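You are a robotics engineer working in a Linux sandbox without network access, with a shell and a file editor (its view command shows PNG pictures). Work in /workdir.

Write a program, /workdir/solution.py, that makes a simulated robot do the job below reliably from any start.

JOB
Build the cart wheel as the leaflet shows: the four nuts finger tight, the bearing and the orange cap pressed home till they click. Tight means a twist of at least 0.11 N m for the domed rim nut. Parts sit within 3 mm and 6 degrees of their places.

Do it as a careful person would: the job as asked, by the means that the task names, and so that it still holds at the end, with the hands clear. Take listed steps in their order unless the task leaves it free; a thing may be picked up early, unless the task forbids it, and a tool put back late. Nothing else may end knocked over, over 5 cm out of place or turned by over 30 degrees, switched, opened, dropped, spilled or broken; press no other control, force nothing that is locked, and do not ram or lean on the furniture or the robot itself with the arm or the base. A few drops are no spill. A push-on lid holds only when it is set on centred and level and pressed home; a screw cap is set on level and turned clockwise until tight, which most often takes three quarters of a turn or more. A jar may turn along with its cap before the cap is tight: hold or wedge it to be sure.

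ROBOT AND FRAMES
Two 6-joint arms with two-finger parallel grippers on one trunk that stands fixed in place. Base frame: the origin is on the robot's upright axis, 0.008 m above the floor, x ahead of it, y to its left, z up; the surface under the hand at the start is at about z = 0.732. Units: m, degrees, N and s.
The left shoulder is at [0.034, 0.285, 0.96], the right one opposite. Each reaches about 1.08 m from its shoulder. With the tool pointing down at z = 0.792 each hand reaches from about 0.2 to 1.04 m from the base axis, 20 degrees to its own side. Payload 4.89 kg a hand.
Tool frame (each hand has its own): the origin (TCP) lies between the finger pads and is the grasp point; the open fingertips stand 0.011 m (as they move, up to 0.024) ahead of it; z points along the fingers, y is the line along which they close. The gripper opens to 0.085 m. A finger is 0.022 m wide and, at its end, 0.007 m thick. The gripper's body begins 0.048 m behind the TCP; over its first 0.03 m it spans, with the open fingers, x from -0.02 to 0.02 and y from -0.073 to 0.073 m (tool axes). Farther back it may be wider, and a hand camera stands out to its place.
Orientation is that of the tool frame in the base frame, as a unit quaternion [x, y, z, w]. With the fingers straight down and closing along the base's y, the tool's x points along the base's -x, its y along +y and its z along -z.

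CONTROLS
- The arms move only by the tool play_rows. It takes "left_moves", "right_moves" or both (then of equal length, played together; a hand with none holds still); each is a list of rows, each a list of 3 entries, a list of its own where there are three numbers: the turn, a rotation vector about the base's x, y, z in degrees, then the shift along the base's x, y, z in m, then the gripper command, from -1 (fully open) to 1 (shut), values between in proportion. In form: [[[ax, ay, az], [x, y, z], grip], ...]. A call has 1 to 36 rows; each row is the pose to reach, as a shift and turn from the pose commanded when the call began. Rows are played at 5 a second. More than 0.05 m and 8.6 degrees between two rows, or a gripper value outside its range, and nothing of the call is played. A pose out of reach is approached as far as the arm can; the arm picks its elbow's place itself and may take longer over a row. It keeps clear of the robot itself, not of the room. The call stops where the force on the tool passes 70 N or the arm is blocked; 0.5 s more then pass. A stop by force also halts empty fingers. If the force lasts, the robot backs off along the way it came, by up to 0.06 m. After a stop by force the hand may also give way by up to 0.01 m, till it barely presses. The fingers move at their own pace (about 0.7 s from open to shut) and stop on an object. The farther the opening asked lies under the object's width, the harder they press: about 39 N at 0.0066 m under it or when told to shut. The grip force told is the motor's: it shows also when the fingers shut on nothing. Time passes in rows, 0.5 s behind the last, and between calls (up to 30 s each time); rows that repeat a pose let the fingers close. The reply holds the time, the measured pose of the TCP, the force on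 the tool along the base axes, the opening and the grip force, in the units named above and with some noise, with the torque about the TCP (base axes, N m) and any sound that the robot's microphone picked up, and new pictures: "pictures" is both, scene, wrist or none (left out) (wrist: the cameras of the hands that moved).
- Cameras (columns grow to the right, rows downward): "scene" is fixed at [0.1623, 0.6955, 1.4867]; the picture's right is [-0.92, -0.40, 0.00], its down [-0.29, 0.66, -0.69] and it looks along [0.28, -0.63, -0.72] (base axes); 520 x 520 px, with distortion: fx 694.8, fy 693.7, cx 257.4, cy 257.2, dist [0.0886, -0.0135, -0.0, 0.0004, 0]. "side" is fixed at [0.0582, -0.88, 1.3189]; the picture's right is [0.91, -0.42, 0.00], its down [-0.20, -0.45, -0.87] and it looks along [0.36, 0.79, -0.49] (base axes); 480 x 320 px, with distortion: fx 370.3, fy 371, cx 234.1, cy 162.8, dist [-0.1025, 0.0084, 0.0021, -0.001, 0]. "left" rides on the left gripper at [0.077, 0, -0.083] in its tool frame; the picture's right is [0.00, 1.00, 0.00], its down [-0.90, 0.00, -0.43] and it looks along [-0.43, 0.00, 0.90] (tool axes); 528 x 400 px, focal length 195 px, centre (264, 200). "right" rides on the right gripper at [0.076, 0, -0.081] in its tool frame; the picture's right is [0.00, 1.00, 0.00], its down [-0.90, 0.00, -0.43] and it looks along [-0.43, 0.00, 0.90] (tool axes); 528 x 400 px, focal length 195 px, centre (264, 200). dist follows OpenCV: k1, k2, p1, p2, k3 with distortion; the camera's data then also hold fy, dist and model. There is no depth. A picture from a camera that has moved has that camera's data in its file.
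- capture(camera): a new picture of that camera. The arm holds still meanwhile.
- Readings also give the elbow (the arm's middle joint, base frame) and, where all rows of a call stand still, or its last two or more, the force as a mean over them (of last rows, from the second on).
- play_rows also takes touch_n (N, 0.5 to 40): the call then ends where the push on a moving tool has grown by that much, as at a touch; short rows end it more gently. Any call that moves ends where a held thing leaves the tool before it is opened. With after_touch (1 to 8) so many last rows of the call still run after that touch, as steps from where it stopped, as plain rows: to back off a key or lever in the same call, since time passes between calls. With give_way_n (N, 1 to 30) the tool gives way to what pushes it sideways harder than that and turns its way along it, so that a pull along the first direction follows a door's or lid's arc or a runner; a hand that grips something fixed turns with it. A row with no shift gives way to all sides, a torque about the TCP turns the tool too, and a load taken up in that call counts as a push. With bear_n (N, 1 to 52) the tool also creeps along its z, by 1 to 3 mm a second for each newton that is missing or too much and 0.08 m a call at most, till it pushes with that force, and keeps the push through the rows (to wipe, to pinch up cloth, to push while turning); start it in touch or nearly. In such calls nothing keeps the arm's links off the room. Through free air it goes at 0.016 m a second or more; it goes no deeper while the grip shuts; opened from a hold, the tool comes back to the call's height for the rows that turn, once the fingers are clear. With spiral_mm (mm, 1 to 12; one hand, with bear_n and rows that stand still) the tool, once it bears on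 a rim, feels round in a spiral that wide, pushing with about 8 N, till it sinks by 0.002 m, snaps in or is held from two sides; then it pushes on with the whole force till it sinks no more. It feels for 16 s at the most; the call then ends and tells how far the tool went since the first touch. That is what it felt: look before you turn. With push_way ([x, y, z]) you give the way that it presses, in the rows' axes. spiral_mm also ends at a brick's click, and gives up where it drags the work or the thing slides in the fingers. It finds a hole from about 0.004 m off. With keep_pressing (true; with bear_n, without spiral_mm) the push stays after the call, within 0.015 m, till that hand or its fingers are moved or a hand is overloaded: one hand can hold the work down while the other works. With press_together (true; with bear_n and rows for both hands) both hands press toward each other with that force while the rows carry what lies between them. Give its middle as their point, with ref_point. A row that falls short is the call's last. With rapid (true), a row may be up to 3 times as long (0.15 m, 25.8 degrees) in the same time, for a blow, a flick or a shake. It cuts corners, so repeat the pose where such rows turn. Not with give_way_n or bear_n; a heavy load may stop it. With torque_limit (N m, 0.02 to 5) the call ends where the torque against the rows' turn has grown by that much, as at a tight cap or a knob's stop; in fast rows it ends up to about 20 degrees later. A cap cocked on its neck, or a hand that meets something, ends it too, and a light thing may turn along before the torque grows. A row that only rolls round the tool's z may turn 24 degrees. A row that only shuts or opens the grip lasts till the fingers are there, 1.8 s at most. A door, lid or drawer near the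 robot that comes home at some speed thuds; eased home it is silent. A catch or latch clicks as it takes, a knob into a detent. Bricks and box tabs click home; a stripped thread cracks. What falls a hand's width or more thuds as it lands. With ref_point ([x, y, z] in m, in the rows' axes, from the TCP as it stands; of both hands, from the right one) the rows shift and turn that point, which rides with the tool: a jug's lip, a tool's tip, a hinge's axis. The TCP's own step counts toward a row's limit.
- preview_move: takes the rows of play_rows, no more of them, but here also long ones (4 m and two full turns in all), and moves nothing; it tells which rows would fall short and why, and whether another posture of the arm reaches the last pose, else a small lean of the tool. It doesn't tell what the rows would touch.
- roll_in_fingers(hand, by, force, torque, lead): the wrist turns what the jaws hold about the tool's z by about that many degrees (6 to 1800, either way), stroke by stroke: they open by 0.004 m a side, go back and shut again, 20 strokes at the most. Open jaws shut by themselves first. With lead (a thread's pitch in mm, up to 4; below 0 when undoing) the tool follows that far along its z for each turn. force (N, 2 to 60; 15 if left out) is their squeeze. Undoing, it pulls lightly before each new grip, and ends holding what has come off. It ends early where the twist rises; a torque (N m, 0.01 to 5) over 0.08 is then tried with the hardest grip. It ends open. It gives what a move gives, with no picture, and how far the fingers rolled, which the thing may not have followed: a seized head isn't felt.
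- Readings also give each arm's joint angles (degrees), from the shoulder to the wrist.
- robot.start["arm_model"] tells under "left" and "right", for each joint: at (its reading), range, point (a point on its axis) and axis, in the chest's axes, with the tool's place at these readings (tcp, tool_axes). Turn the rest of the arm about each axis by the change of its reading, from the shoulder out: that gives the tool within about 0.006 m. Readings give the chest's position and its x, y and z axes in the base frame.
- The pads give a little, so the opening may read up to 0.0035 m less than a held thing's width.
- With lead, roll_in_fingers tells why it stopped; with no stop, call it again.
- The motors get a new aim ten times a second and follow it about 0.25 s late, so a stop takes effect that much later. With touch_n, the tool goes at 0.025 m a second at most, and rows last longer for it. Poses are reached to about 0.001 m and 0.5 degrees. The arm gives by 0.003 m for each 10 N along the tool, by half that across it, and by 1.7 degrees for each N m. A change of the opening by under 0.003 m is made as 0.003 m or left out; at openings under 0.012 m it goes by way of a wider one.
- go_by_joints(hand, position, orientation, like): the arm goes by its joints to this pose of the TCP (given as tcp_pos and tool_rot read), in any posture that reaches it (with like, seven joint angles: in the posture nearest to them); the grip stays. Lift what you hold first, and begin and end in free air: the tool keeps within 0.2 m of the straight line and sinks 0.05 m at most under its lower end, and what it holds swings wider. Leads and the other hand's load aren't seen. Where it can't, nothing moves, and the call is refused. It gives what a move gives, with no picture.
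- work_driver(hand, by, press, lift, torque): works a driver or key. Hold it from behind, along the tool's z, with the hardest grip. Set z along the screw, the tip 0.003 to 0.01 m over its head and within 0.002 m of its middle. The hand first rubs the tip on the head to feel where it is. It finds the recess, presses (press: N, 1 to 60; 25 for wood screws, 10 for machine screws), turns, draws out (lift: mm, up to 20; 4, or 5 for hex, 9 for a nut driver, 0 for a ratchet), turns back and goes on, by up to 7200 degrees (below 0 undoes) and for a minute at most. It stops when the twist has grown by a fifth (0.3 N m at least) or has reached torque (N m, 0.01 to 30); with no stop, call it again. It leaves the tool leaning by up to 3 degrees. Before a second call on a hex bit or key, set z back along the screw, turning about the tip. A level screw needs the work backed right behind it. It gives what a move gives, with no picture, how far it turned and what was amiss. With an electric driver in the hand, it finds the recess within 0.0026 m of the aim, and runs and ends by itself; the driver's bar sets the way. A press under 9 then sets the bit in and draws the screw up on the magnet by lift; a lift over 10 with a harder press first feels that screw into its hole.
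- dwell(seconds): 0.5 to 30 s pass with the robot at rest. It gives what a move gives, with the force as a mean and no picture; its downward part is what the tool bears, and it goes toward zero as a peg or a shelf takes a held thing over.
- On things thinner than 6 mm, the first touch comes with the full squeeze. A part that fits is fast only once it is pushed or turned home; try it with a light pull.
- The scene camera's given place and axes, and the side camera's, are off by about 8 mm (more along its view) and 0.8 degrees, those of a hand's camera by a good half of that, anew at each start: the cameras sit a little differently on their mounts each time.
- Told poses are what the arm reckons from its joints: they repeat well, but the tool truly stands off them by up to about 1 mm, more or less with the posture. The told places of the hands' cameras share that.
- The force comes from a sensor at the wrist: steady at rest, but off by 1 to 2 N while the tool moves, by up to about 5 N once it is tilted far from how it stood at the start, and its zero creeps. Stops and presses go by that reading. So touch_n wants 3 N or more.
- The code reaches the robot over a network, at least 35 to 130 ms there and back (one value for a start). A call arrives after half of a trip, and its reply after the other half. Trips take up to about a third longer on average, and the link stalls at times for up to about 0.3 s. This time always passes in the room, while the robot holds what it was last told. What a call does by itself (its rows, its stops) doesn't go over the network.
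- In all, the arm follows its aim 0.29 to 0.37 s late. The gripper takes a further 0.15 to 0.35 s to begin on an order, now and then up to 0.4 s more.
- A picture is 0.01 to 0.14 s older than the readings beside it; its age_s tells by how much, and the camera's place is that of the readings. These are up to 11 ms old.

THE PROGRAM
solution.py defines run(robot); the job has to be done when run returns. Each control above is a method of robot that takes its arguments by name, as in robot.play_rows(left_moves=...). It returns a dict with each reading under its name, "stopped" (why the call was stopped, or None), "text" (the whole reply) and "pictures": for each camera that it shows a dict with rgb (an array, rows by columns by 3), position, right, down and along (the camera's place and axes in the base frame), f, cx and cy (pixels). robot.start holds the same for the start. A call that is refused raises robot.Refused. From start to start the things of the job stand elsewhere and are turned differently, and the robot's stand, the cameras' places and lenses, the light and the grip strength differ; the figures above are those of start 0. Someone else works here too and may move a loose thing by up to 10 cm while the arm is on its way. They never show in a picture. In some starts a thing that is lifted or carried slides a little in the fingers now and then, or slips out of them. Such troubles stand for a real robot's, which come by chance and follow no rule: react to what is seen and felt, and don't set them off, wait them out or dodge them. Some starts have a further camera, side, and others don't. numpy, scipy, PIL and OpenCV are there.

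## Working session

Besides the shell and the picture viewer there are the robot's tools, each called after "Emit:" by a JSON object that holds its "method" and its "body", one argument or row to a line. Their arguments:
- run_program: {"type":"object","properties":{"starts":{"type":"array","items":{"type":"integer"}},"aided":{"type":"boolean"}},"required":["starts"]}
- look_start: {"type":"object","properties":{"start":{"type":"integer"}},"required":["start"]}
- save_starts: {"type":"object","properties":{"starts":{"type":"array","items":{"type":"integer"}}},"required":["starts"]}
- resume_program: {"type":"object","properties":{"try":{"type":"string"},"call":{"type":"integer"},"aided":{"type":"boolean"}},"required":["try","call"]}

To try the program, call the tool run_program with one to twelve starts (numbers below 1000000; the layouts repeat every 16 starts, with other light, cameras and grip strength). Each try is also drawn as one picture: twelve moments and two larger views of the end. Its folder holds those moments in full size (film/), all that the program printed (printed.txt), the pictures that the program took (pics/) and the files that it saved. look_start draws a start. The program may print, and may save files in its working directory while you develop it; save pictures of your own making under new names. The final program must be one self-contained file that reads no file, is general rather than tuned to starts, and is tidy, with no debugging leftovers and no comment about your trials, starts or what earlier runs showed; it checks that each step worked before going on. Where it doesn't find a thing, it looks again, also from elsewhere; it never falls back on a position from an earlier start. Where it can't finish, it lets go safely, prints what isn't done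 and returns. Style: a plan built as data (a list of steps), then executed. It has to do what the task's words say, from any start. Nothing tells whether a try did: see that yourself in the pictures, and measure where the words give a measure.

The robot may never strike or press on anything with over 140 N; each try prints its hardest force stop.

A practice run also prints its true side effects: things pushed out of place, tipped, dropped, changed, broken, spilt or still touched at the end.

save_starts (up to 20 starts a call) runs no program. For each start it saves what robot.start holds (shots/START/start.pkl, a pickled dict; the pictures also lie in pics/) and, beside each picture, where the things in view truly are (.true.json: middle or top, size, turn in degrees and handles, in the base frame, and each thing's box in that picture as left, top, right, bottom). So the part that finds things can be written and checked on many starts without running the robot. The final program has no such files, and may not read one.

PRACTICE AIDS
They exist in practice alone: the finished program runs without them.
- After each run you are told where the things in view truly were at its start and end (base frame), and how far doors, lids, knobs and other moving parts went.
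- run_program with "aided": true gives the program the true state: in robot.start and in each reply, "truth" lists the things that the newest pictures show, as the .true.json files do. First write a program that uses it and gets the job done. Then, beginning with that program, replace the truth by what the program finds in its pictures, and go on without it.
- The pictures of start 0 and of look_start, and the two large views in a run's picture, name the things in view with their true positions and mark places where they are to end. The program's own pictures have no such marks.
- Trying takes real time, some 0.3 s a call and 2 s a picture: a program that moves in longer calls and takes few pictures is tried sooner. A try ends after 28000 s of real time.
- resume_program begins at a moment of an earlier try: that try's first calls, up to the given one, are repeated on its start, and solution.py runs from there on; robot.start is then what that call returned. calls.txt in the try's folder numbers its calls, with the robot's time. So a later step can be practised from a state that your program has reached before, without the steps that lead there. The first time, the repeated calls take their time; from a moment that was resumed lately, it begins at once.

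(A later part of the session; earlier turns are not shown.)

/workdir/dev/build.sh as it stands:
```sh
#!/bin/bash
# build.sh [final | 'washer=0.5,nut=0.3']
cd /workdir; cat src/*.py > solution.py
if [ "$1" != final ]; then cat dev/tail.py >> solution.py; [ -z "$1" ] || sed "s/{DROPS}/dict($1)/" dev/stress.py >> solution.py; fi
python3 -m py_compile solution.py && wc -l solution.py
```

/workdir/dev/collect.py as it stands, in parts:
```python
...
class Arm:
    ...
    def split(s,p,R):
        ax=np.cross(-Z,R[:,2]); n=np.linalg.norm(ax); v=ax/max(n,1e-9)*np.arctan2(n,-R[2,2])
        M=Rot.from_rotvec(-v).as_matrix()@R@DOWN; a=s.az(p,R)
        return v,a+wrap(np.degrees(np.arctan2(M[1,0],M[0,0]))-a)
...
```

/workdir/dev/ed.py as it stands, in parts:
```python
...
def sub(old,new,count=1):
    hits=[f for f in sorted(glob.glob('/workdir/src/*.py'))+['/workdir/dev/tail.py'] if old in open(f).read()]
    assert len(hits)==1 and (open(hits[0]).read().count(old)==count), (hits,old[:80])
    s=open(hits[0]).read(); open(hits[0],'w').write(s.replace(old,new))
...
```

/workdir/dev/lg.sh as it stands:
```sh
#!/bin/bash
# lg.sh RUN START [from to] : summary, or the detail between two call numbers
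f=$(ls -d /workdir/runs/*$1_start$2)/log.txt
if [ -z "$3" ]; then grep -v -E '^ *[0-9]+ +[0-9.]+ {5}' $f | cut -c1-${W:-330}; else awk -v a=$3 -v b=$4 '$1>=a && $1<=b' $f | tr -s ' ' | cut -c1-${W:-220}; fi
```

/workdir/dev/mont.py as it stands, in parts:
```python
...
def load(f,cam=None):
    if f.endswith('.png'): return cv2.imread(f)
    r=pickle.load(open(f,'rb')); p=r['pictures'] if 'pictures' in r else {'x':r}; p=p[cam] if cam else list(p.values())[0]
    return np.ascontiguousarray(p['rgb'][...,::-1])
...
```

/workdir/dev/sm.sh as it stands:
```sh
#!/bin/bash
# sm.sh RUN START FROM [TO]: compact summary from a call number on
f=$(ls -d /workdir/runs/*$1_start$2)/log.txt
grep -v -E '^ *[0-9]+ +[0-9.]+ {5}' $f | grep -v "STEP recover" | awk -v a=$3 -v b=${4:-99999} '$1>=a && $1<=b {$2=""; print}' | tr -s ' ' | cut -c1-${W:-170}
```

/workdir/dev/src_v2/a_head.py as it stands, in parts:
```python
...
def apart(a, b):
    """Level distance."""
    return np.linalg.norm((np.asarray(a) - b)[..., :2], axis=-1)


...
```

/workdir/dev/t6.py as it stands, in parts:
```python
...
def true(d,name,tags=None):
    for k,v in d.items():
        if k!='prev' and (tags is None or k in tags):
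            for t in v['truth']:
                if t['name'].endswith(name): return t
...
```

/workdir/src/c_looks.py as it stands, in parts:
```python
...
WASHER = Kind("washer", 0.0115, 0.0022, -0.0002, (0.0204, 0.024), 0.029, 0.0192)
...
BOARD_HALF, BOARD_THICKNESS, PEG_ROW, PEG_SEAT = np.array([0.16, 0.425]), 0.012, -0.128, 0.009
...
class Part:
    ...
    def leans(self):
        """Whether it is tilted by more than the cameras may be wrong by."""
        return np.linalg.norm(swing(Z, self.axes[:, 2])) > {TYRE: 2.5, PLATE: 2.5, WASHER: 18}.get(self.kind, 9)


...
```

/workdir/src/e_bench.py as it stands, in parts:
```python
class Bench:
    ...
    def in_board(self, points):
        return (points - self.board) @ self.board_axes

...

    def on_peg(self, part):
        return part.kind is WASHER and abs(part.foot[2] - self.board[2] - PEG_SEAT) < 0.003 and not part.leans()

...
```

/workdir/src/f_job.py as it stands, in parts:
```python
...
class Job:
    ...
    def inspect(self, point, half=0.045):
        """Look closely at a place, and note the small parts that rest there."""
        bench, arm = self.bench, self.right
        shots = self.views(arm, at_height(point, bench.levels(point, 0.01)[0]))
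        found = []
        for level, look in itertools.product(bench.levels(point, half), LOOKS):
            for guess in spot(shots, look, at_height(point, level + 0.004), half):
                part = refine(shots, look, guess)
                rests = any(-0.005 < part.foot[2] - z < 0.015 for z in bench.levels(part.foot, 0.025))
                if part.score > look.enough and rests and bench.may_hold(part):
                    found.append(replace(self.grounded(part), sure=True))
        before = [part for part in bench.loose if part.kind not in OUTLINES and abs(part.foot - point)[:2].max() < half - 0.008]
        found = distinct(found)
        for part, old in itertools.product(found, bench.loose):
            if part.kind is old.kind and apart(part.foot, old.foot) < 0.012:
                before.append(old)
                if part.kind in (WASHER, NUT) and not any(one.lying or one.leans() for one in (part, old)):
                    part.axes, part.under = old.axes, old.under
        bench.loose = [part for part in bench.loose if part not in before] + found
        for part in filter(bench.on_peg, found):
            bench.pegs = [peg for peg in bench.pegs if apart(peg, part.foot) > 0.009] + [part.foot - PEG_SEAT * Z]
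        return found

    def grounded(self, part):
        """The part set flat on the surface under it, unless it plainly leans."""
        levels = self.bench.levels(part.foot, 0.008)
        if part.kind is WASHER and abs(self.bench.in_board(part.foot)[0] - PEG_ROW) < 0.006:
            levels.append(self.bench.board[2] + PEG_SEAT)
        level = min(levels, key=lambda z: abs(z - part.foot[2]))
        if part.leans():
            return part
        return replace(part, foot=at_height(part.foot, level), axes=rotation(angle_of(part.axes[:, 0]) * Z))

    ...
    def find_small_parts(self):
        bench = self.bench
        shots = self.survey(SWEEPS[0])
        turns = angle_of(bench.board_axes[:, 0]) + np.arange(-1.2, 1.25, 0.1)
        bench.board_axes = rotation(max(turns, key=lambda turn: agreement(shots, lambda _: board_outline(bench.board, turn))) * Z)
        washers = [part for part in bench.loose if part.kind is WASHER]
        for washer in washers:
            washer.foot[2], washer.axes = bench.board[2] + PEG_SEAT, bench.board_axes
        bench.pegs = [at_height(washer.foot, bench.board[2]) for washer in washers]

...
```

```bash
cd /workdir && dev/lg.sh 038 136 253 263; dev/sm.sh 038 136 20 130
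```

```text
 253 405.6 choose_grasp rough=True lean=45 roll=26 open=29
 254 408.6 glide<travel r 10 [ 13.6 -358.4 41.5] F [4. 1. 1.] Tz=0.04 w=29.5/0 
 255 410.9 lower<close_on r 9 [ 13.7 -358.6 24.6] F [4. 1. 2.] Tz=0.08 w=29.5/0 the force on the tool changed by as much 
 256 411.8 move<rise r 1 [ 13.7 -358.6 24.6] F [4. 1. 1.] Tz=0.07 w=29.5/0 
 257 412.9 grip<close_on r 1 [ 13.9 -358.6 24.9] F [4. 1. 2.] Tz=0.07 w=21.1/2 
 258 414.2 move<rise r 3 [ 13.8 -358.6 33.4] F [4. 1. 1.] Tz=0.04 w=21.1/2 held[ 0. 0.1 -0.5] tilt=0 
 258 414.2 take True 21.1
 260 417.0 glide<travel r 10 [ 13.2 -359.1 46. ] F [4. 1. 1.] Tz=0.07 w=21.1/2 held[0.1 0. 0.4] tilt=0 
 261 418.7 lower<hang_up r 5 [ 13.5 -359.6 36.3] F [4. 1. 1.] Tz=0.06 w=21.1/2 held[-0.7 0.1 0. ] tilt=0 
 262 420.0 grip<let_go r 1 [ 13.5 -359.6 36.3] F [4. 1. 1.] Tz=0.07 w=29.3/0 
 263 421.1 move<rise r 2 [ 13.3 -359.2 56. ] F [4. 1. 1.] Tz=0.04 w=29.3/0 
 263 421.1 survey <tube [ -18. -381. 0.] 0.90> <washer [ 5. -363. 9.] 0.00>
21 calibrate [508.9 -12.6 748.2] [ 0.6 -2.6 2.5 -6.5 3.8 -4.8]
23 feel_height 55.2
24 STEP find_plate
24 STEP find_tyre
26 STEP find_small_parts
40 survey <plate [ 61. -243. 0.] 0.00> <tyre [-61. 278. 0.] 0.00> <cap [-159. -292. 0.] 0.93> <washer [-127. 106. 4.] 0.91> <washer [-128. -79. 4.] 0.90> <washer [-127. 4
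40 STEP clear_tyre_seat
44 inspect <tube [ -19. -381. 0.] lean=0 s=0.94 err=[-0.8 0.1 -0.2] dyaw=76 tilt=0>
48 inspect <washer [-128. -81. 9.] lean=0 s=0.86 err=[-0.4 -0.5 -0.2] dyaw=91 tilt=0>
52 inspect <washer [-128. -19. 9.] lean=0 s=0.96 err=[-0.2 -0.4 -0.2] dyaw=91 tilt=0>
56 inspect <washer [-128. 43. 9.] lean=0 s=0.92 err=[ 0.4 -0.4 -0.2] dyaw=91 tilt=0>
60 inspect <washer [-128. 105. 9.] lean=0 s=0.90 err=[-0.6 -0.2 -0.2] dyaw=91 tilt=0>
60 survey <tube [ -19. -381. 0.] 0.94> <washer [-128. -81. 9.] 0.86> <washer [-128. -19. 9.] 0.96> <washer [-128. 43. 9.] 0.92> <washer [-128. 105. 9.] 0.90>
64 inspect <washer [-128. 43. 9.] lean=0 s=0.93 err=[ 0. -0.2 -0.2] dyaw=91 tilt=0>
65 choose_grasp rough=False lean=0 roll=7 open=29
69 take True 22.8
78 inspect <washer [ 5. -362. 0.] lean=0 s=0.97 err=[-0.1 -0.5 -0.2] dyaw=91 tilt=0> <tube [ -18. -381. 0.] lean=0 s=0.88 err=[-0.6 -0.4 -0.2] dyaw=76 tilt=0>
78 survey <washer [ 5. -362. 0.] 0.97> <tube [ -18. -381. 0.] 0.88>
82 inspect <nut lying [ 1. -108. 0.] lean=0 s=0.88 err=[ 0.2 -0.2 -0.2] dyaw=-92 tilt=90>
83 choose_grasp rough=True lean=12 roll=-62 open=24
89 take True 14.8
98 inspect <nut lying [ -91. -179. 0.] lean=0 s=0.91 err=[ 0.3 0.2 -0.2] dyaw=-92 tilt=90>
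98 survey <nut lying [ -91. -179. 0.] 0.91>
102 inspect <washer [-128. -19. 9.] lean=0 s=0.96 err=[-0.4 0. -0.2] dyaw=91 tilt=0>
103 choose_grasp rough=False lean=0 roll=-122 open=29
107 take True 22.8
116 inspect <washer [-128. -81. 9.] lean=0 s=0.96 err=[-0.1 -0. -0.2] dyaw=67 tilt=0>
116 survey <washer [-128. -81. 9.] 0.96>
124 survey
124 STEP fit_tyre
```

```bash
cd /workdir && grep -n -E "TROUBLE|passes|70 N|force on the tool passed" runs/*038_start135/log.txt | cut -c1-260 | head; echo; grep -n -E "TROUBLE" runs/*038_start137/log.txt | cut -c1-200; sed -n 1,75p src/c_looks.py
```

```text
147: 154  247.1      lower<put_down r 10 [  30.5 -268.8   37.8] F [-0. -0.  1.] Tz=-0.01 w=25.6/0 held[ 2.2  0.8 11.4] tilt=0 the force on the tool passed its limit a 
148: 154  247.1 TROUBLE fit_plate the face plate slipped out of the fingers

255: 252  421.1 TROUBLE fit_washer the stud seems to have 2 washers on it
507: 482  850.8 TROUBLE fit_nut the nut slipped out of the fingers


@dataclass(frozen=True)
class Kind:
    """A part of the kit: its size, and how it is gripped (fingertips over its foot, openings)."""
    name: str
    radius: float
    height: float
    tips: float
    widths: tuple
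    opening: float
    shut: float = 0.0


TYRE = Kind("tyre", 0.125, 0.053, 0.023, (0.044, 0.057), 0.075)
PLATE = Kind("face plate", 0.086, 0.014, 0.0045, (0.044, 0.05), 0.06)
WASHER = Kind("washer", 0.0115, 0.0022, -0.0002, (0.0204, 0.024), 0.029, 0.0192)
NUT = Kind("nut", 0.0066, 0.017, 0.002, (0.0105, 0.0205), 0.023)
TUBE = Kind("spacer tube", 0.011, 0.042, 0.03, (0.019, 0.049), 0.032)
BEARING = Kind("bearing", 0.02, 0.013, 0.006, (0.033, 0.042), 0.05)
CAP = Kind("cap", 0.0235, 0.012, 0.004, (0.041, 0.05), 0.057)

BOARD_HALF, BOARD_THICKNESS, PEG_ROW, PEG_SEAT = np.array([0.16, 0.425]), 0.012, -0.128, 0.009
DRUM_RADIUS, DRUM_TOP, PLATE_TOP, HUB_TOP = 0.0727, 0.0557, 0.0588, 0.076
STUD_CIRCLE, STUD_TOP, THREAD_PITCH = 0.054, 0.0711, 0.00125
TYRE_BORE, TYRE_TOP, COLLAR_RADIUS = 0.074, 0.055, 0.024
WASHER_FLAT = 22.5  # degrees from one of the washer's eight corners to the middle of a side
WASHER_PINCH = 0.0201  # a harder grip squeezes a flat washer out from under the pads
NUT_CORNERS = 0.0139  # a wider grip than this is across the nut's corners


@dataclass(eq=False)
class Part:
    """A part as it rests: the point under its middle, its axes (x along it if it lies), the part that it covers."""
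    kind: Kind
    foot: np.ndarray
    axes: np.ndarray
    lying: bool = False
    score: float = 0.0
    under: "Part" = None
    sure: bool = False

    def points(self):
        radius, height = self.kind.radius, self.kind.height
        if self.lying:
            local = np.array(list(itertools.product((-height / 2, height / 2), (-radius, radius), (0, 2 * radius))))
        else:
            local = rings((radius, 0), (radius, height), (radius / 2, 0), (radius / 2, height), count=24)[0]
        return self.foot + local @ self.axes.T

    def leans(self):
        """Whether it is tilted by more than the cameras may be wrong by."""
        return np.linalg.norm(swing(Z, self.axes[:, 2])) > {TYRE: 2.5, PLATE: 2.5, WASHER: 18}.get(self.kind, 9)


@dataclass(frozen=True)
class Look:
    """How a small part shows from above in one stance: a pattern (over x, y in mm) in a colour map."""
    kind: Kind
    lying: bool
    cue: str
    height: float
    extent: int
    enough: float
    pattern: callable
    turns: range = range(1)
    may_lean: bool = False
    shift: float = 0.0

    @functools.lru_cache(None)
    def template(self, turn=0):
        """The pattern at 1 mm a pixel, and the pixels of it that count."""
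        size = 2 * self.extent + 1
        x, y = (np.mgrid[:4 * size, :4 * size] + 0.5) / 4 - size / 2
        c, s, _ = heading(turn)
```

```bash
cd /workdir && W=200 dev/lg.sh 038 135 136 157; echo; W=170 dev/sm.sh 038 137 40 125 | grep -v survey; W=170 dev/lg.sh 038 137 226 252
```

```text
 136 215.4 lower<feel_height l 19 [36.1 94.6 79.1] F [0. 0. 1.] Tz=0.01 w=0.0/35 the force on the tool changed by as much 
 136 215.4 feel_height 54.9
 137 216.3 move<rise l 1 [ 36.2 94.4 109. ] F [-0. -0. 1.] Tz=-0.01 w=0.0/34 
 138 219.5 glide<travel l 13 [-76. 470.3 331.1] F [-0. 0. 1.] Tz=0.0 w=0.0/34 
 138 219.5 STEP fit_plate
 140 223.2 glide<travel r 14 [ 52.2 -10.1 147.3] F [-0. -0. -0.] Tz=-0.01 w=28.9/0 PIC
 141 224.9 glide<travel r 5 [ 88.2 49.2 146.3] F [-1. 0. -0.] Tz=0.02 w=28.9/0 PIC
 142 226.5 glide<travel r 5 [ 18.1 49.7 146.9] F [0. 0. 0.] Tz=0.01 w=28.9/0 PIC
 142 226.5 measure_studs [570.2 11.5 748.6] 44.4 err [ 1.2 -0.5 -0.4] 0.4
 144 229.7 glide<travel r 11 [ 149.7 -279. 133.4] F [-0. 0. 0.] Tz=0.0 w=28.9/0 PIC
 145 231.4 glide<travel r 5 [ 159. -226.8 133. ] F [-0. 0. -0.] Tz=-0.01 w=28.9/0 PIC
 146 233.1 glide<travel r 5 [ 110.3 -245.4 132.8] F [ 0. 0. -0.] Tz=-0.01 w=28.9/0 PIC
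 146 233.1 find_big <plate [ 83. -254. -0.] lean=4 s=0.79 err=[ 1.1 1.4 -0.7] dyaw=44 tilt=0>
 147 233.1 choose_grasp rough=True lean=4 roll=73 open=60
 148 237.4 glide<travel r 9 [ 83.2 -252.6 54.6] F [-0. 0. 0.] Tz=0.02 w=60.1/0 
 149 239.8 lower<close_on r 9 [ 83.9 -252.1 25.4] F [-0. 0. 0.] Tz=0.03 w=60.1/0 
 150 241.7 grip<close_on r 1 [ 83.5 -252. 25.5] F [-1. -0. 0.] Tz=-0.02 w=46.4/44 
 151 243.0 move<rise r 3 [ 83.5 -252. 34.1] F [-0. 0. 1.] Tz=-0.02 w=46.0/42 held[1.6 0.6 7.9] tilt=0 
 151 243.0 take True 46.0
 153 246.1 glide<travel r 11 [ 30.3 -269.2 37.8] F [-0. -0. -2.] Tz=0.01 w=46.0/40 held[1.7 0.7 8.4] tilt=2 
 154 247.1 lower<put_down r 10 [ 30.5 -268.8 37.8] F [-0. -0. 1.] Tz=-0.01 w=25.6/0 held[ 2.2 0.8 11.4] tilt=0 the force on the tool passed its limit a 
 154 247.1 TROUBLE fit_plate the face plate slipped out of the fingers
 154 247.1 STEP fit_plate
 155 249.5 grip<let_go r 1 [ 30.8 -269. 37.6] F [-0. 0. 0.] Tz=0.01 w=60.1/0 
 156 250.6 move<rise r 2 [ 30.5 -269.1 55.9] F [-0. 0. -0.] Tz=-0.01 w=60.1/0 

40 STEP clear_tyre_seat
44 inspect <washer [-128. -81. 9.] lean=0 s=0.97 err=[-0.6 -0.1 -0.2] dyaw=90 tilt=0>
48 inspect <washer [-128. -19. 9.] lean=0 s=0.97 err=[ 0. -0.4 -0.2] dyaw=90 tilt=0>
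52 inspect <washer [-128. 43. 9.] lean=0 s=0.97 err=[ 0.1 -0.5 -0.2] dyaw=90 tilt=0>
56 inspect <washer [-128. 105. 9.] lean=0 s=0.96 err=[-0.4 -0.6 -0.2] dyaw=90 tilt=0>
60 inspect <washer [-128. 42. 9.] lean=0 s=0.92 err=[-0.1 -0.7 -0.2] dyaw=90 tilt=0>
61 choose_grasp rough=False lean=0 roll=8 open=29
65 take True 22.9
74 inspect <washer [-128. 105. 9.] lean=0 s=0.96 err=[-0.2 -0.6 -0.2] dyaw=67 tilt=0>
78 inspect <washer [-128. -19. 9.] lean=0 s=0.92 err=[ 0.3 -0.4 -0.2] dyaw=90 tilt=0>
79 choose_grasp rough=False lean=0 roll=59 open=29
83 take True 22.9
92 inspect <washer [-128. -81. 9.] lean=0 s=0.94 err=[-0.7 -0.1 -0.2] dyaw=67 tilt=0>
96 inspect <nut lying [ -70. -111. 0.] lean=0 s=0.96 err=[-0.4 -0.7 -0.2] dyaw=-88 tilt=90>
97 choose_grasp rough=False lean=6 roll=27 open=24
102 take True 14.8
111 inspect
119 STEP fit_tyre
 226 373.9 lower<close_on r 7 [-127.6 104.7 30.1] F [-0. -1. 0.] Tz=0.01 w=28.8/0 
 227 375.4 grip<close_on r 1 [-127.7 104.7 30.1] F [-0. -0. 0.] Tz=0.01 w=22.0/18 
 228 376.7 move<rise r 3 [-127.7 104.7 39.4] F [-0. -0. -1.] Tz=-0.01 w=22.0/18 held[-0.6 -0.3 -1.9] tilt=0 
 228 376.7 take True 22.0
 230 380.0 glide<travel r 12 [-38.2 39.3 100.8] F [-0. -0. -0.] Tz=0.01 w=21.2/17 held[-0.5 -0.8 -2.5] tilt=0 
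 231 381.8 lower<insert r 7 [-37.8 38.8 91.8] F [-1. -1. 0.] Tz=0.0 w=21.2/17 held[ 0.3 -0.7 -1.5] tilt=0 the force on the tool changed by as much 
 232 385.3 feel_round<insert r 4 [-37.6 38.2 83.2] F [-1. -1. 0.] Tz=0.0 w=21.2/18 held[-0.9 -0.4 -2.1] tilt=2 the right tool went since the first touch: [0.0001, -0.0003
 232 385.3 insert 9.0 of 4.2
 233 386.6 grip<let_go r 1 [-37.6 38.2 83.1] F [-0. -0. -0.] Tz=0.01 w=31.7/0 
 234 387.7 move<rise r 2 [-37.7 38.1 102.9] F [-0. -0. -1.] Tz=0.0 w=31.7/0 
 236 390.0 glide<travel r 7 [-71.5 124.8 116.8] F [-0. -1. -0.] Tz=0.0 w=31.7/0 PIC
 237 391.7 glide<travel r 5 [-98.4 76. 116.8] F [ 0. 0. -0.] Tz=0.0 w=31.7/0 PIC
 238 393.5 glide<travel r 5 [-42.5 78.4 116.7] F [-1. -0. 0.] Tz=0.01 w=31.7/0 PIC
 239 396.9 glide<travel r 13 [-37.5 38. 100.5] F [ 0. -0. 0.] Tz=0.0 w=13.7/0 
 240 398.9 lower<feel_height r 11 [-37.7 39.3 87.1] F [-0. -0. 1.] Tz=-0.01 w=13.7/0 the force on the tool changed by as much 
 240 398.9 feel_height 62.7
 241 401.8 glide<travel r 10 [-54.2 0.4 98.1] F [-0. -0. -0.] Tz=0.02 w=0.0/33 
 242 404.0 lower<feel_height r 11 [-53.7 1.4 82.9] F [-0. -0. 1.] Tz=0.0 w=0.0/31 the force on the tool changed by as much 
 242 404.0 feel_height 58.7
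 243 404.0 choose_grasp rough=False lean=0 roll=-80 open=29
 244 407.5 glide<travel r 10 [-37.3 38.9 99.5] F [-0. -0. -0.] Tz=0.0 w=28.8/0 
 245 409.4 lower<close_on r 6 [-37.8 38.4 83.5] F [ 0. -0. 0.] Tz=0.01 w=28.8/0 
 246 410.9 grip<close_on r 1 [-37.8 38.5 83.8] F [-0. -1. 0.] Tz=0.01 w=21.2/19 
 247 412.2 move<rise r 3 [-37.8 38.5 92.4] F [-0. -1. -0.] Tz=0.0 w=21.2/19 held[ 0.1 0.2 -2.7] tilt=0 
 247 412.2 take True 21.2
 249 416.3 glide<travel r 16 [-128.1 104.3 45.7] F [-0. -0. 0.] Tz=0.0 w=21.2/19 held[-0.5 0.4 -2.4] tilt=0 
 250 418.0 lower<hang_up r 5 [-127.7 104.4 36.9] F [-0. -0. -0.] Tz=0.0 w=21.2/19 held[-0.2 0.1 -2.2] tilt=1 
 251 419.9 grip<let_go r 1 [-127.7 104.5 36.9] F [ 0. -0. -0.] Tz=0.01 w=28.8/0 
 252 421.1 move<rise r 2 [-127.6 104.6 57. ] F [-0. -0. -0.] Tz=-0.01 w=28.8/0 
 252 421.1 TROUBLE fit_washer the stud seems to have 2 washers on it
 252 421.1 STEP fit_washer 1
```

```bash
cd /workdir && ls runs/*038_start135/; grep -n -E "^ *15[3-5]" runs/*038_start135/calls.txt | cut -c1-400; cat dev/tail.py | head -120; cat dev/stress.py
```

```text
calls.txt
film
film.png
log.txt
pics
printed.txt
shots.pkl
solution.py
153:153 246.1 s play_rows
154:154 247.1 s play_rows
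155:155 249.5 s play_rows


# ---------------------------------------------------------------- development logging
import sys, time, pickle, traceback
np.set_printoptions(precision=1, suppress=True, linewidth=220)
_LOG = open("log.txt", "w", buffering=1)
_S = dict(n=0, t=0, truth={}, job=None, pics={}, last=[])
def _say(*a): print(f"{_S['n']:4d} {_S['t']:6.1f}", *a, file=_LOG)
def _mm(p):
    j = _S["job"]
    return (j.bench.in_board(np.array(p)) if j and j.bench else np.array(p)) * 1e3
def _true(name, p):
    c = [t for t in _S["last"] if name.split()[-1] == t["name"].split()[-1]]
    return min(c, key=lambda t: np.linalg.norm(np.array(t["centre"]) - p), default=None)
def _part(p):
    t = _true(p.kind.name, p.foot)
    e = "" if t is None else f" err={(p.foot - at_height(t['centre'], t['foot_top_z'][0])) * 1e3} dyaw={wrap(angle_of(p.axes[:, 0]) - t['yaw']):.0f} tilt={t['tilt']}"
    return f"<{p.kind.name.split()[-1]}{' lying' * p.lying} {_mm(p.foot).round()} lean={np.linalg.norm(swing(Z, p.axes[:, 2])):.0f} s={p.score:.2f}{e}>"
class _Robot:
    def __init__(s, robot): s.r = robot; s.start = robot.start; s.Refused = robot.Refused
    def preview_move(s, **k):
        r = s.r.preview_move(**k); _S["n"] += 1
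        if "every row" not in r["text"]: _say("      preview", r["text"][:130])
        return r
    def roll_in_fingers(s, **k):
        r = s.r.roll_in_fingers(**k); _S["n"] += 1; _say("  roll", _mm(r["right_tcp_pos"]), r["right_grip_width"], r["text"][:200].replace("\n", " ")); return r
    def play_rows(s, **k):
        side = "left" if "left_moves" in k else "right"
        r = s.r.play_rows(**k); _S["n"] += 1; _S["t"] = r["t"]; _S["last"] = r.get("truth") or _S["last"]
        f, names = sys._getframe(3), []
        while f and len(names) < 2:
            if not f.f_code.co_name.startswith(("_", "<")): names.append(f.f_code.co_name)
            f = f.f_back
        extra = [l.split("): ")[-1][:110 if "spiral_mm" in k else 40] for l in r["text"].split("\n") if not l.startswith(("left_", "right_", "chest", "t:")) and "joints allow" not in l and "so far" not in l and "pics/" not in l]
        p = np.array(r[side + "_tcp_pos"]); arm = getattr(_S["job"], side); held = ""
        if arm.load and r.get("truth"):
            t = _true(arm.load.part.kind.name, p)
            if t:
                R = Rotation.from_quat(r[side + "_tool_rot"]).as_matrix()
                held = f"held{((np.array(t['centre']) - p) @ R - arm.load.carried().mean(0)) * 1e3} tilt={t['tilt']}"
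        _say("    ", "<".join(names), side[0], len(k[side + "_moves"]), _mm(p), "F", np.array(r[side + "_wrist_force"]).round(), f"Tz={r[side + '_wrist_torque'][2]} w={r[side + '_grip_width'] * 1e3:.1f}/{r[side + '_grasp_force']:.0f}", held, *extra, "PIC" * bool(r["pictures"]))
        if r["pictures"]:
            pic = dict(r["pictures"][side]); pic["rgb"] = cv2.imencode(".png", pic["rgb"])[1]
            with open("shots.pkl", "ab") as f: pickle.dump((_S["n"], pic, arm.mount, arm.wood, r.get("truth"), _S["job"].bench and (_S["job"].bench.centre, _S["job"].bench.stud_turn)), f)
        return r
def _wrap(name, show):
    f = getattr(Job, name)
    def _g(self, *a, **k):
        r = f(self, *a, **k); _say("  " + name, show(self, r, *a)); return r
    setattr(Job, name, _g)
def _wheel(j, *a):
    t = _true("rim", j.bench.centre)
    return f"{j.bench.centre * 1e3} {j.bench.stud_turn:.1f} " + (f"err {(j.bench.centre - t['centre'] + 0.038 * Z) * 1e3} {wrap(j.bench.stud_turn - t['yaw'] - 45, 90):.1f}" if t else "")
_wrap("inspect", lambda j, r, *a: " ".join(map(_part, r)))
_seen = []
def _new(j, r, *a):
    new = [p for p in j.bench.loose if p not in _seen]; _seen.extend(new)
    return " ".join(_part(p).split(" lean")[0] + f" {p.score:.2f}>" for p in new)
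_wrap("survey", _new)
_wrap("find_big", lambda j, r, *a: _part(r))
_wrap("choose_grasp", lambda j, r, arm, p: f"rough={r.rough} lean={np.linalg.norm(arm.lean_and_roll(r.place, r.axes)[0]):.0f} roll={arm.lean_and_roll(r.place, r.axes)[1]:.0f} open={r.opening * 1e3:.0f}")
_wrap("take", lambda j, r, arm, p: f"{r} {arm.width * 1e3:.1f}")
_wrap("insert", lambda j, r, *a: f"{r * 1e3:.1f} of {a[3] * 1e3:.1f}")
_wrap("feel_height", lambda j, r, *a: f"{(r - j.bench.centre[2]) * 1e3:.1f}")
_wrap("calibrate", lambda j, r, arm: f"{r[0] * 1e3} {arm.mount * 1e3}")
_wrap("measure_studs", _wheel)
_wrap("slide_clear", lambda *a: "")
_init = Job.__init__
def _newinit(self, robot): _init(self, robot); _S["job"] = self
Job.__init__ = _newinit
def carry_out(job, action, *arguments):
    name = action.__name__
    for job.setbacks in range(TRIES):
        _say("STEP", name, *arguments)
        try:
            job.recover(); getattr(Job, name)(job, *arguments); return True
        except Trouble as trouble:
            _say("TROUBLE", name, trouble); _S.setdefault("tr", []).append(f"{_S['n']}:" + str(trouble).replace("the ", "")[:34] + ";")
    return False
_run = run
def run(robot):
    try: _run(_Robot(robot)); _say("END", f"cpu={time.process_time():.0f}"); print(*_S.get("tr", []))
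    except Exception: _say("CRASH", traceback.format_exc()[-700:]); print("CRASH")

# stress: drop things on purpose
_rng = np.random.default_rng(int(time.time() * 1e3) % 100000)
_plain = _Robot.play_rows
_DROP = {DROPS}
def _dropping(s, **k):
    side = "left" if "left_moves" in k else "right"; arm = getattr(_S["job"], side); rows = k[side + "_moves"]
    name = arm.load.part.kind.name.split()[-1] if arm.load else None
    if name and k.get("rapid") and len(rows) > 6 and _S["job"].setbacks < 1 and _rng.random() < _DROP.get(name, 0):
        i = int(_rng.integers(0, len(rows) - 5)); g = 1 - 2 * min(0.085, arm.width + 0.008) / 0.085
        cut = rows[:i] + [[a, b, g] for a, b, _ in rows[i:i + 4]]
        s.r.play_rows(**{side + "_moves": cut}, rapid=True); _S["n"] += 1
        r = _plain(s, **{side + "_moves": [[[0, 0, 0], [0, 0, 0], rows[0][2]]]})
        _say("  DROP", name, i, "of", len(rows))
        return dict(r, stopped="the held thing left the tool")
    return _plain(s, **k)
_Robot.play_rows = _dropping
_carry = carry_out
TRIES = 4
def carry_out(job, action, *arguments):
    ok = _carry(job, action, *arguments)
    if not ok:
        _say("FAILED", action.__name__); _S["failed"] = _S.get("failed", 0) + 1
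    return ok or _S["failed"] < 3 and PLATE in job.bench.fitted
```

```bash
cd /workdir/dev && cat ed.py && python3 - <<'EOF'
from ed import *
sub('''        for part in filter(bench.on_peg, found):
            bench.pegs = [peg for peg in bench.pegs if apart(peg, part.foot) > 0.009] + [part.foot - PEG_SEAT * Z]
''','''        for part in filter(bench.on_peg, found):
            bench.pegs = [peg for peg in bench.pegs if apart(peg, part.foot) > 0.009] + [part.foot - PEG_SEAT * Z]
''')
sub('''        washers = [part for part in bench.loose if part.kind is WASHER]
''','''        washers = [part for part in bench.loose if part.kind is WASHER and abs(bench.in_board(part.foot)[0] - PEG_ROW) < 0.01]
''')
EOF
cd /workdir; python3 - <<'EOF'
import json,glob,numpy as np
for s in range(16):
    th={}
    for f in glob.glob(f'shots/{s}/pics/*.true.json'):
        d=json.load(open(f))
        for t in (d if isinstance(d,list) else d.get('things',d)):
            th[(t['name'],tuple(np.round(t['centre'],3)))]=t
    rim=[t for t in th.values() if t['name'].endswith('rim')][0]
    a=np.radians(((rim['yaw']+45)%90)-45); R=np.array([[np.cos(a),-np.sin(a)],[np.sin(a),np.cos(a)]])
    out=[]
    for t in sorted(th.values(),key=lambda t:t['name']):
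        n=t['name'].split()[-1]
        if n in('washer','nut','tube','cap','bearing'):
            p=(np.array(t['centre'][:2])-rim['centre'][:2])@R*1e3
            out.append(f"{n[0]}{'/' if t['tilt']>45 else ''}({p[0]:.0f},{p[1]:.0f})")
    print(s,' '.join(out))
EOF
```

```text
import glob
def sub(old,new,count=1):
    hits=[f for f in sorted(glob.glob('/workdir/src/*.py'))+['/workdir/dev/tail.py'] if old in open(f).read()]
    assert len(hits)==1 and (open(hits[0]).read().count(old)==count), (hits,old[:80])
    s=open(hits[0]).read(); open(hits[0],'w').write(s.replace(old,new))
def redef(name,new):
    "replace a def (function or method) by name"
    import re
    hits=[]
    for f in sorted(glob.glob('/workdir/src/*.py')):
        s=open(f).read()
        for m in re.finditer(rf'^( *)def {name}\(.*?\n(?:\1 .*\n|\n(?=\n*\1 ))*',s,re.M): hits.append((f,s,m))
    assert len(hits)==1,(name,len(hits))
    f,s,m=hits[0]; new=new.strip('\n')
    open(f,'w').write(s[:m.start()]+new+'\n'+s[m.end():] if new else s[:m.start()]+s[m.end():].lstrip('\n'))
0 t(122,-388) n/(-175,-130) n/(-135,-370) n/(-102,-159) n/(-95,-339) c(-54,-417) w(-127,106) w(-128,43) w(-128,-19) w(-128,-81) b(127,-441)
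1 t/(-133,-465) n/(-177,-337) n/(-142,-234) n/(-78,-121) n/(-150,-390) c(-57,-485) w(-128,106) w(-128,45) w(-129,-18) w(-129,-80) b(102,-438)
2 t(34,-445) n/(-127,-140) n/(-103,-409) n/(-125,-185) n/(-153,-397) c(-110,-328) w(-128,104) w(-128,42) w(-127,-20) w(-127,-82) b(128,-490)
3 t(98,-400) n/(-182,-125) n/(52,-477) n/(-70,-113) n/(-124,-388) c(-92,-510) w(-128,106) w(-128,45) w(-128,-18) w(-128,-80) b(119,-488)
4 t/(108,-460) n/(-144,-143) n/(86,-391) n/(-96,-123) n/(-87,-291) c(-157,-375) w(-128,104) w(-128,43) w(-128,-20) w(-128,-81) b(-21,-437)
5 t(-110,-309) n/(-74,-152) n/(-51,-474) n/(-175,74) n/(-112,-248) c(34,-498) w(-128,106) w(-128,44) w(-128,-18) w(-128,-81) b(128,-423)
6 t(-114,-293) n/(-174,78) n/(-92,-329) n/(-174,-226) n/(-128,-362) c(94,-432) w(-129,105) w(-128,43) w(-129,-20) w(-128,-81) b(-41,-504)
7 t(119,-411) n/(-94,-196) n/(-118,-509) n/(-173,-202) n/(79,-387) c(-99,-339) w(-129,104) w(-128,42) w(-128,-20) w(-128,-82) b(-150,-415)
8 t(-14,-382) n/(-188,-98) n/(-147,-354) n/(1,-108) n/(-104,-447) c(-155,-295) w(-128,104) w(-129,42) w(-128,-21) w(-127,-83) b(45,-467)
9 t(137,-462) n/(-86,-163) n/(-88,-240) n/(-71,-110) n/(-26,-492) c(-147,-253) w(-128,105) w(-128,43) w(-129,-19) w(-128,-81) b(47,-465)
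10 t(58,-409) n/(-104,-147) n/(-158,-412) n/(-147,-138) n/(-145,-315) c(194,-484) w(-127,106) w(-128,44) w(-128,-18) w(-128,-80) b(-149,-257)
11 t(-162,-336) n/(-89,-129) n/(86,-403) n/(-143,-118) n/(-80,-294) c(-20,-453) w(-128,106) w(-128,44) w(-129,-18) w(-129,-80) b(137,-470)
12 t(-74,-447) n/(-172,-189) n/(146,-458) n/(-97,-184) n/(-132,-249) c(-140,-329) w(-128,105) w(-129,42) w(-128,-20) w(-129,-81) b(7,-486)
13 t(-161,-315) n/(-173,-355) n/(-59,-487) n/(-117,-139) n/(-86,-326) c(26,-499) w(-127,105) w(-128,44) w(-128,-19) w(-129,-80) b(137,-409)
14 t(-80,-463) n/(-71,-137) n/(-75,-314) n(-122,-201) n/(-156,-363) c(-91,-253) w(-129,104) w(-128,42) w(-128,-21) w(-127,-82) b(23,-398)
15 t(-151,-362) n/(-72,-144) n/(-99,-313) n/(-155,-204) n/(-32,-425) c(-84,-405) w(-129,104) w(-128,43) w(-127,-19) w(-126,-81) b(164,-464)
```

```bash
cd /workdir/dev && python3 - <<'EOF'
from ed import *
sub('''        for part in filter(bench.on_peg, found):
            bench.pegs = [peg for peg in bench.pegs if apart(peg, part.foot) > 0.009] + [part.foot - PEG_SEAT * Z]
''','''        for part in found:
            if part.kind is WASHER and not part.leans():
                others = [peg for peg in bench.pegs if apart(peg, part.foot) > 0.009]
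                bench.pegs = others + [part.foot - PEG_SEAT * Z] if bench.on_peg(part) else others
''')
sub('''part.kind is WASHER and abs(bench.in_board(part.foot)[0] - PEG_ROW) < 0.01]''','''part.kind is WASHER and bench.in_peg_row(part.foot, 0.015)]''')
sub('''abs(self.bench.in_board(part.foot)[0] - PEG_ROW) < 0.006:''','''self.bench.in_peg_row(part.foot, 0.006):''')
sub('''    def on_peg(self, part):
''','''    def in_peg_row(self, point, within):
        x, y, _ = self.in_board(point)
        return abs(x - PEG_ROW) < within and abs(y) < PEG_ROW_HALF

    def on_peg(self, part):
''')
sub('''BOARD_HALF, BOARD_THICKNESS, PEG_ROW, PEG_SEAT = np.array([0.16, 0.425]), 0.012, -0.128, 0.009
''','''BOARD_HALF, BOARD_THICKNESS = np.array([0.16, 0.425]), 0.012
PEG_ROW, PEG_ROW_HALF, PEG_SEAT = -0.128, 0.16, 0.009
''')
EOF
cd /workdir && dev/build.sh nut=0.25,tube=0.6,bearing=0.7,cap=0.7,plate=0.5,tyre=0.5
```

```text
1629 solution.py
```

Emit:
{"method": "run_program", "body": {
  "starts": [136,139,140,141,142,143],
  "aided": true
}}

```text
start 136: the program ran to its end; ended at 1694 s after 1044 calls; force stops 0; side effects: none; picture: runs/039_start136/film.png
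truly, at the start (base frame, m): flat-free tyre middle [0.435, 0.259, 0.774], turned -167.0 degrees; rim face plate middle [0.582, -0.255, 0.755], turned -68.0 degrees; bearing spacer tube middle [0.508, -0.394, 0.769], turned -76.0 degrees; rim washer middle [0.377, 0.087, 0.758], turned -88.0 degrees; rim washer middle [0.379, 0.025, 0.758], turned -88.0 degrees; rim washer middle [0.382, -0.037, 0.758], turned -88.0 degrees; rim washer middle [0.385, -0.099, 0.758], turned -88.0 degrees; wheel bearing middle [0.57, -0.477, 0.743], turned -158.0 degrees; hub dust cap middle [0.364, -0.312, 0.754], turned -38.0 degrees; domed rim nut middle [0.325, -0.116, 0.743], turned -118.0 degrees; domed rim nut middle [0.374, -0.371, 0.755], turned 46.0 degrees; domed rim nut middle [0.514, -0.12, 0.755], turned -136.0 degrees; domed rim nut middle [0.421, -0.462, 0.743], turned -87.0 degrees; wheel rim middle [0.509, -0.012, 0.786], turned -88.0 degrees; cart wheel kit board middle [0.509, -0.012, 0.752], turned -88.0 degrees
truly, at the end (base frame, m): flat-free tyre middle [0.508, -0.014, 0.777], turned 148.0 degrees; rim face plate middle [0.508, -0.013, 0.811], turned -88.0 degrees; bearing spacer tube middle [0.509, -0.013, 0.791], turned -85.0 degrees; rim washer middle [0.472, -0.053, 0.808], turned -13.0 degrees; rim washer middle [0.469, 0.024, 0.808], turned -80.0 degrees; rim washer middle [0.545, 0.027, 0.808], turned -81.0 degrees; rim washer middle [0.549, -0.049, 0.808], turned -148.0 degrees; wheel bearing middle [0.509, -0.013, 0.82], turned -159.0 degrees; hub dust cap middle [0.509, -0.013, 0.825], turned -49.0 degrees; domed rim nut middle [0.472, -0.053, 0.818], turned 176.0 degrees; domed rim nut middle [0.469, 0.023, 0.818], turned -13.0 degrees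; domed rim nut middle [0.545, 0.027, 0.818], turned 63.0 degrees; domed rim nut middle [0.535, -0.075, 0.816], turned 153.0 degrees
The wheel is built.
155:tyre slipped out of fingers; 215:face plate slipped out of fingers; 359:nut slipped out of fingers; 441:nut slipped out of fingers; 619:nut slipped out of fingers; 739:no nut is to be seen; 844:no nut is to be seen; 944:no nut is to be seen; 960:spacer tube slipped out of fingers; 1016:cap slipped out of fingers;

start 139: the program ran to its end; ended at 1839 s after 1086 calls; force stops 0; side effects: none; picture: runs/039_start139/film.png
truly, at the start (base frame, m): flat-free tyre middle [0.395, 0.259, 0.78], turned -1.0 degrees; rim face plate middle [0.553, -0.278, 0.76], turned -64.0 degrees; bearing spacer tube middle [0.342, -0.391, 0.774], turned -157.0 degrees; rim washer middle [0.33, 0.052, 0.763], turned -84.0 degrees; rim washer middle [0.336, -0.01, 0.763], turned -84.0 degrees; rim washer middle [0.342, -0.071, 0.763], turned -84.0 degrees; rim washer middle [0.348, -0.133, 0.763], turned -84.0 degrees; wheel bearing middle [0.653, -0.493, 0.748], turned -131.0 degrees; hub dust cap middle [0.496, -0.493, 0.747], turned -82.0 degrees; domed rim nut middle [0.393, -0.178, 0.76], turned 173.0 degrees; domed rim nut middle [0.596, -0.432, 0.76], turned -176.0 degrees; domed rim nut middle [0.338, -0.172, 0.76], turned 28.0 degrees; domed rim nut middle [0.419, -0.341, 0.76], turned -69.0 degrees; cart wheel leaflet middle [0.802, -0.041, 0.874], turned -72.0 degrees; wheel rim middle [0.468, -0.04, 0.791], turned -84.0 degrees; cart wheel kit board middle [0.468, -0.04, 0.757], turned -84.0 degrees
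truly, at the end (base frame, m): flat-free tyre middle [0.467, -0.041, 0.782], turned -55.0 degrees; rim face plate middle [0.467, -0.041, 0.816], turned -85.0 degrees; bearing spacer tube middle [0.468, -0.041, 0.796], turned 11.0 degrees; rim washer middle [0.425, -0.006, 0.813], turned -68.0 degrees; rim washer middle [0.502, 0.001, 0.813], turned -166.0 degrees; rim washer middle [0.433, -0.082, 0.813], turned -92.0 degrees; rim washer middle [0.51, -0.075, 0.813], turned -145.0 degrees; wheel bearing middle [0.467, -0.04, 0.825], turned -170.0 degrees; hub dust cap middle [0.467, -0.04, 0.83], turned -112.0 degrees; domed rim nut middle [0.502, 0.001, 0.823], turned -72.0 degrees; domed rim nut middle [0.509, -0.075, 0.823], turned 110.0 degrees; domed rim nut middle [0.433, -0.082, 0.823], turned -6.0 degrees; domed rim nut middle [0.426, -0.006, 0.823], turned 3.0 degrees
The wheel is built.
105:nut slipped out of fingers; 160:tyre slipped out of fingers; 206:face plate slipped out of fingers; 438:nut slipped out of fingers; 511:nut slipped out of fingers; 608:nut slipped out of fingers; 693:spacer tube slipped out of fingers; 758:bearing slipped out of fingers; 864:no bearing is to be seen; 956:no bearing is to be seen; 1044:no bearing is to be seen; 1056:cap slipped out of fingers;

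start 140: the program ran to its end; ended at 1609 s after 892 calls; force stops 0; side effects: none; picture: runs/039_start140/film.png
truly, at the start (base frame, m): flat-free tyre middle [0.611, 0.291, 0.772], turned 68.0 degrees; rim face plate middle [0.777, -0.304, 0.753], turned -165.0 degrees; bearing spacer tube middle [0.687, -0.48, 0.755], turned -156.0 degrees; rim washer middle [0.585, 0.065, 0.756], turned -85.0 degrees; rim washer middle [0.59, 0.003, 0.756], turned -85.0 degrees; rim washer middle [0.596, -0.059, 0.756], turned -85.0 degrees; rim washer middle [0.601, -0.12, 0.756], turned -85.0 degrees; wheel bearing middle [0.771, -0.512, 0.741], turned -19.0 degrees; hub dust cap middle [0.611, -0.368, 0.752], turned -84.0 degrees; domed rim nut middle [0.567, -0.231, 0.741], turned -34.0 degrees; domed rim nut middle [0.907, -0.472, 0.741], turned -75.0 degrees; domed rim nut middle [0.641, -0.22, 0.753], turned -39.0 degrees; domed rim nut middle [0.612, -0.288, 0.753], turned 75.0 degrees; wheel rim middle [0.722, -0.028, 0.784], turned -85.0 degrees
truly, at the end (base frame, m): flat-free tyre middle [0.722, -0.028, 0.775], turned -41.0 degrees; rim face plate middle [0.722, -0.029, 0.809], turned -176.0 degrees; bearing spacer tube middle [0.722, -0.028, 0.789], turned 174.0 degrees; rim washer middle [0.681, 0.007, 0.806], turned -68.0 degrees; rim washer middle [0.687, -0.069, 0.806], turned -26.0 degrees; rim washer middle [0.757, 0.012, 0.806], turned -93.0 degrees; rim washer middle [0.763, -0.064, 0.806], turned -145.0 degrees; wheel bearing middle [0.722, -0.028, 0.818], turned -15.0 degrees; hub dust cap middle [0.722, -0.028, 0.823], turned -68.0 degrees; domed rim nut middle [0.686, -0.069, 0.816], turned 171.0 degrees;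 domed rim nut middle [0.763, -0.064, 0.816], turned -16.0 degrees; domed rim nut middle [0.757, 0.012, 0.816], turned -68.0 degrees; domed rim nut middle [0.681, 0.007, 0.816], turned 51.0 degrees
The wheel is built.
169:face plate slipped out of fingers; 304:stud seems to have 2 washers on it; 381:nut slipped out of fingers; 494:nut slipped out of fingers; 589:nut slipped out of fingers; 606:nut slipped out of fingers; 656:nut slipped out of fingers; 806:spacer tube slipped out of fingers; 835:bearing slipped out of fingers; 869:cap slipped out of fingers;

start 141: the program ran to its end; ended at 1287 s after 684 calls; force stops 0; side effects: none; picture: runs/039_start141/film.png
truly, at the start (base frame, m): flat-free tyre middle [0.51, 0.383, 0.781], turned 122.0 degrees; rim face plate middle [0.694, -0.138, 0.762], turned 99.0 degrees; bearing spacer tube middle [0.473, -0.247, 0.776], turned 159.0 degrees; rim washer middle [0.455, 0.174, 0.765], turned -83.0 degrees; rim washer middle [0.462, 0.113, 0.765], turned -83.0 degrees; rim washer middle [0.469, 0.051, 0.765], turned -83.0 degrees; rim washer middle [0.476, -0.01, 0.765], turned -83.0 degrees; wheel bearing middle [0.78, -0.304, 0.762], turned -9.0 degrees; hub dust cap middle [0.681, -0.407, 0.749], turned -40.0 degrees; domed rim nut middle [0.466, -0.288, 0.75], turned 139.0 degrees; domed rim nut middle [0.595, -0.406, 0.75], turned -53.0 degrees; domed rim nut middle [0.495, -0.066, 0.762], turned -64.0 degrees; domed rim nut middle [0.548, -0.249, 0.762], turned -102.0 degrees; wheel rim middle [0.594, 0.085, 0.793], turned -83.0 degrees; cart wheel kit board middle [0.594, 0.085, 0.759], turned -83.0 degrees
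truly, at the end (base frame, m): flat-free tyre middle [0.594, 0.085, 0.784], turned 32.0 degrees; rim face plate middle [0.595, 0.085, 0.818], turned 7.0 degrees; bearing spacer tube middle [0.595, 0.085, 0.798], turned 157.0 degrees; rim washer middle [0.552, 0.118, 0.815], turned -69.0 degrees; rim washer middle [0.628, 0.128, 0.815], turned -167.0 degrees; rim washer middle [0.561, 0.042, 0.815], turned -92.0 degrees; rim washer middle [0.637, 0.051, 0.815], turned -144.0 degrees; wheel bearing middle [0.594, 0.085, 0.827], turned 16.0 degrees; hub dust cap middle [0.594, 0.085, 0.832], turned -25.0 degrees; domed rim nut middle [0.637, 0.051, 0.825], turned -5.0 degrees; domed rim nut middle [0.628, 0.127, 0.825], turned 63.0 degrees
The wheel is built.
154:face plate slipped out of fingers; 462:nut slipped out of fingers; 636:bearing does not sit square in its;

start 142: the program ran to its end; ended at 1398 s after 776 calls; force stops 0; side effects: none; picture: runs/039_start142/film.png
truly, at the start (base frame, m): flat-free tyre middle [0.496, 0.259, 0.771], turned 14.0 degrees; rim face plate middle [0.672, -0.257, 0.751], turned -64.0 degrees; bearing spacer tube middle [0.552, -0.489, 0.754], turned 169.0 degrees; rim washer middle [0.444, 0.069, 0.754], turned -84.0 degrees; rim washer middle [0.451, 0.008, 0.754], turned -84.0 degrees; rim washer middle [0.458, -0.054, 0.754], turned -84.0 degrees; rim washer middle [0.465, -0.115, 0.754], turned -84.0 degrees; wheel bearing middle [0.647, -0.413, 0.751], turned -94.0 degrees; hub dust cap middle [0.519, -0.281, 0.75], turned 104.0 degrees; domed rim nut middle [0.527, -0.164, 0.751], turned 125.0 degrees; domed rim nut middle [0.541, -0.34, 0.751], turned 105.0 degrees; domed rim nut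 middle [0.483, -0.233, 0.753], turned -58.0 degrees; domed rim nut middle [0.466, -0.398, 0.751], turned -33.0 degrees; wheel rim middle [0.583, -0.021, 0.782], turned -84.0 degrees; cart wheel kit board middle [0.583, -0.021, 0.748], turned -84.0 degrees
truly, at the end (base frame, m): flat-free tyre middle [0.582, -0.02, 0.774], turned -65.0 degrees; rim face plate middle [0.584, -0.021, 0.807], turned -174.0 degrees; bearing spacer tube middle [0.583, -0.021, 0.788], turned 2.0 degrees; rim washer middle [0.55, -0.063, 0.804], turned -24.0 degrees; rim washer middle [0.541, 0.013, 0.804], turned -92.0 degrees; rim washer middle [0.617, 0.022, 0.804], turned -92.0 degrees; rim washer middle [0.626, -0.054, 0.804], turned -144.0 degrees; wheel bearing middle [0.583, -0.021, 0.816], turned -75.0 degrees; hub dust cap middle [0.583, -0.021, 0.821], turned 104.0 degrees; domed rim nut middle [0.617, 0.022, 0.814], turned -21.0 degrees; domed rim nut middle [0.541, 0.013, 0.814], turned -3.0 degrees; domed rim nut middle [0.549, -0.063, 0.814], turned 112.0 degrees; domed rim nut middle [0.625, -0.054, 0.814], turned 73.0 degrees
The wheel is built.
187:face plate slipped out of fingers; 373:nut slipped out of fingers; 585:nut slipped out of fingers; 655:spacer tube slipped out of fingers;

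start 143: the program ran to its end; ended at 1679 s after 1059 calls; force stops 0; side effects: none; picture: runs/039_start143/film.png
truly, at the start (base frame, m): flat-free tyre middle [0.369, 0.373, 0.787], turned -85.0 degrees; rim face plate middle [0.526, -0.157, 0.767], turned -67.0 degrees; bearing spacer tube middle [0.317, -0.286, 0.782], turned -160.0 degrees; rim washer middle [0.315, 0.18, 0.77], turned -87.0 degrees; rim washer middle [0.319, 0.119, 0.77], turned -87.0 degrees; rim washer middle [0.323, 0.057, 0.77], turned -87.0 degrees; rim washer middle [0.327, -0.005, 0.77], turned -87.0 degrees; wheel bearing middle [0.637, -0.372, 0.755], turned 71.0 degrees; hub dust cap middle [0.386, -0.326, 0.767], turned -21.0 degrees; domed rim nut middle [0.385, -0.065, 0.767], turned 74.0 degrees; domed rim nut middle [0.367, -0.235, 0.767], turned -120.0 degrees; domed rim nut middle [0.305, -0.129, 0.767], turned 152.0 degrees; domed rim nut middle [0.439, -0.343, 0.767], turned -6.0 degrees; wheel rim middle [0.449, 0.083, 0.798], turned -87.0 degrees; cart wheel kit board middle [0.449, 0.083, 0.764], turned -87.0 degrees; cart wheel leaflet middle [0.81, 0.066, 0.881], turned -96.0 degrees
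truly, at the end (base frame, m): flat-free tyre middle [0.45, 0.083, 0.79], turned -168.0 degrees; rim face plate middle [0.45, 0.083, 0.823], turned -86.0 degrees; bearing spacer tube middle [0.45, 0.083, 0.804], turned 151.0 degrees; rim washer middle [0.491, 0.047, 0.82], turned -49.0 degrees; rim washer middle [0.41, 0.119, 0.82], turned -60.0 degrees; rim washer middle [0.486, 0.123, 0.82], turned -94.0 degrees; rim washer middle [0.414, 0.042, 0.82], turned -72.0 degrees; wheel bearing middle [0.45, 0.083, 0.832], turned 112.0 degrees; hub dust cap middle [0.45, 0.083, 0.837], turned -47.0 degrees; domed rim nut middle [0.485, 0.123, 0.83], turned 11.0 degrees; domed rim nut middle [0.414, 0.042, 0.83], turned -53.0 degrees
The wheel is built.
148:tyre slipped out of fingers; 222:face plate slipped out of fingers; 530:nut slipped out of fingers; 692:nut slipped out of fingers; 776:spacer tube slipped out of fingers; 805:bearing slipped out of fingers; 917:right hand finds no way to look th; 957:right hand finds no way to look th; 997:right hand finds no way to look th; 1009:cap slipped out of fingers; 1031:cap does not go into its seat;
```

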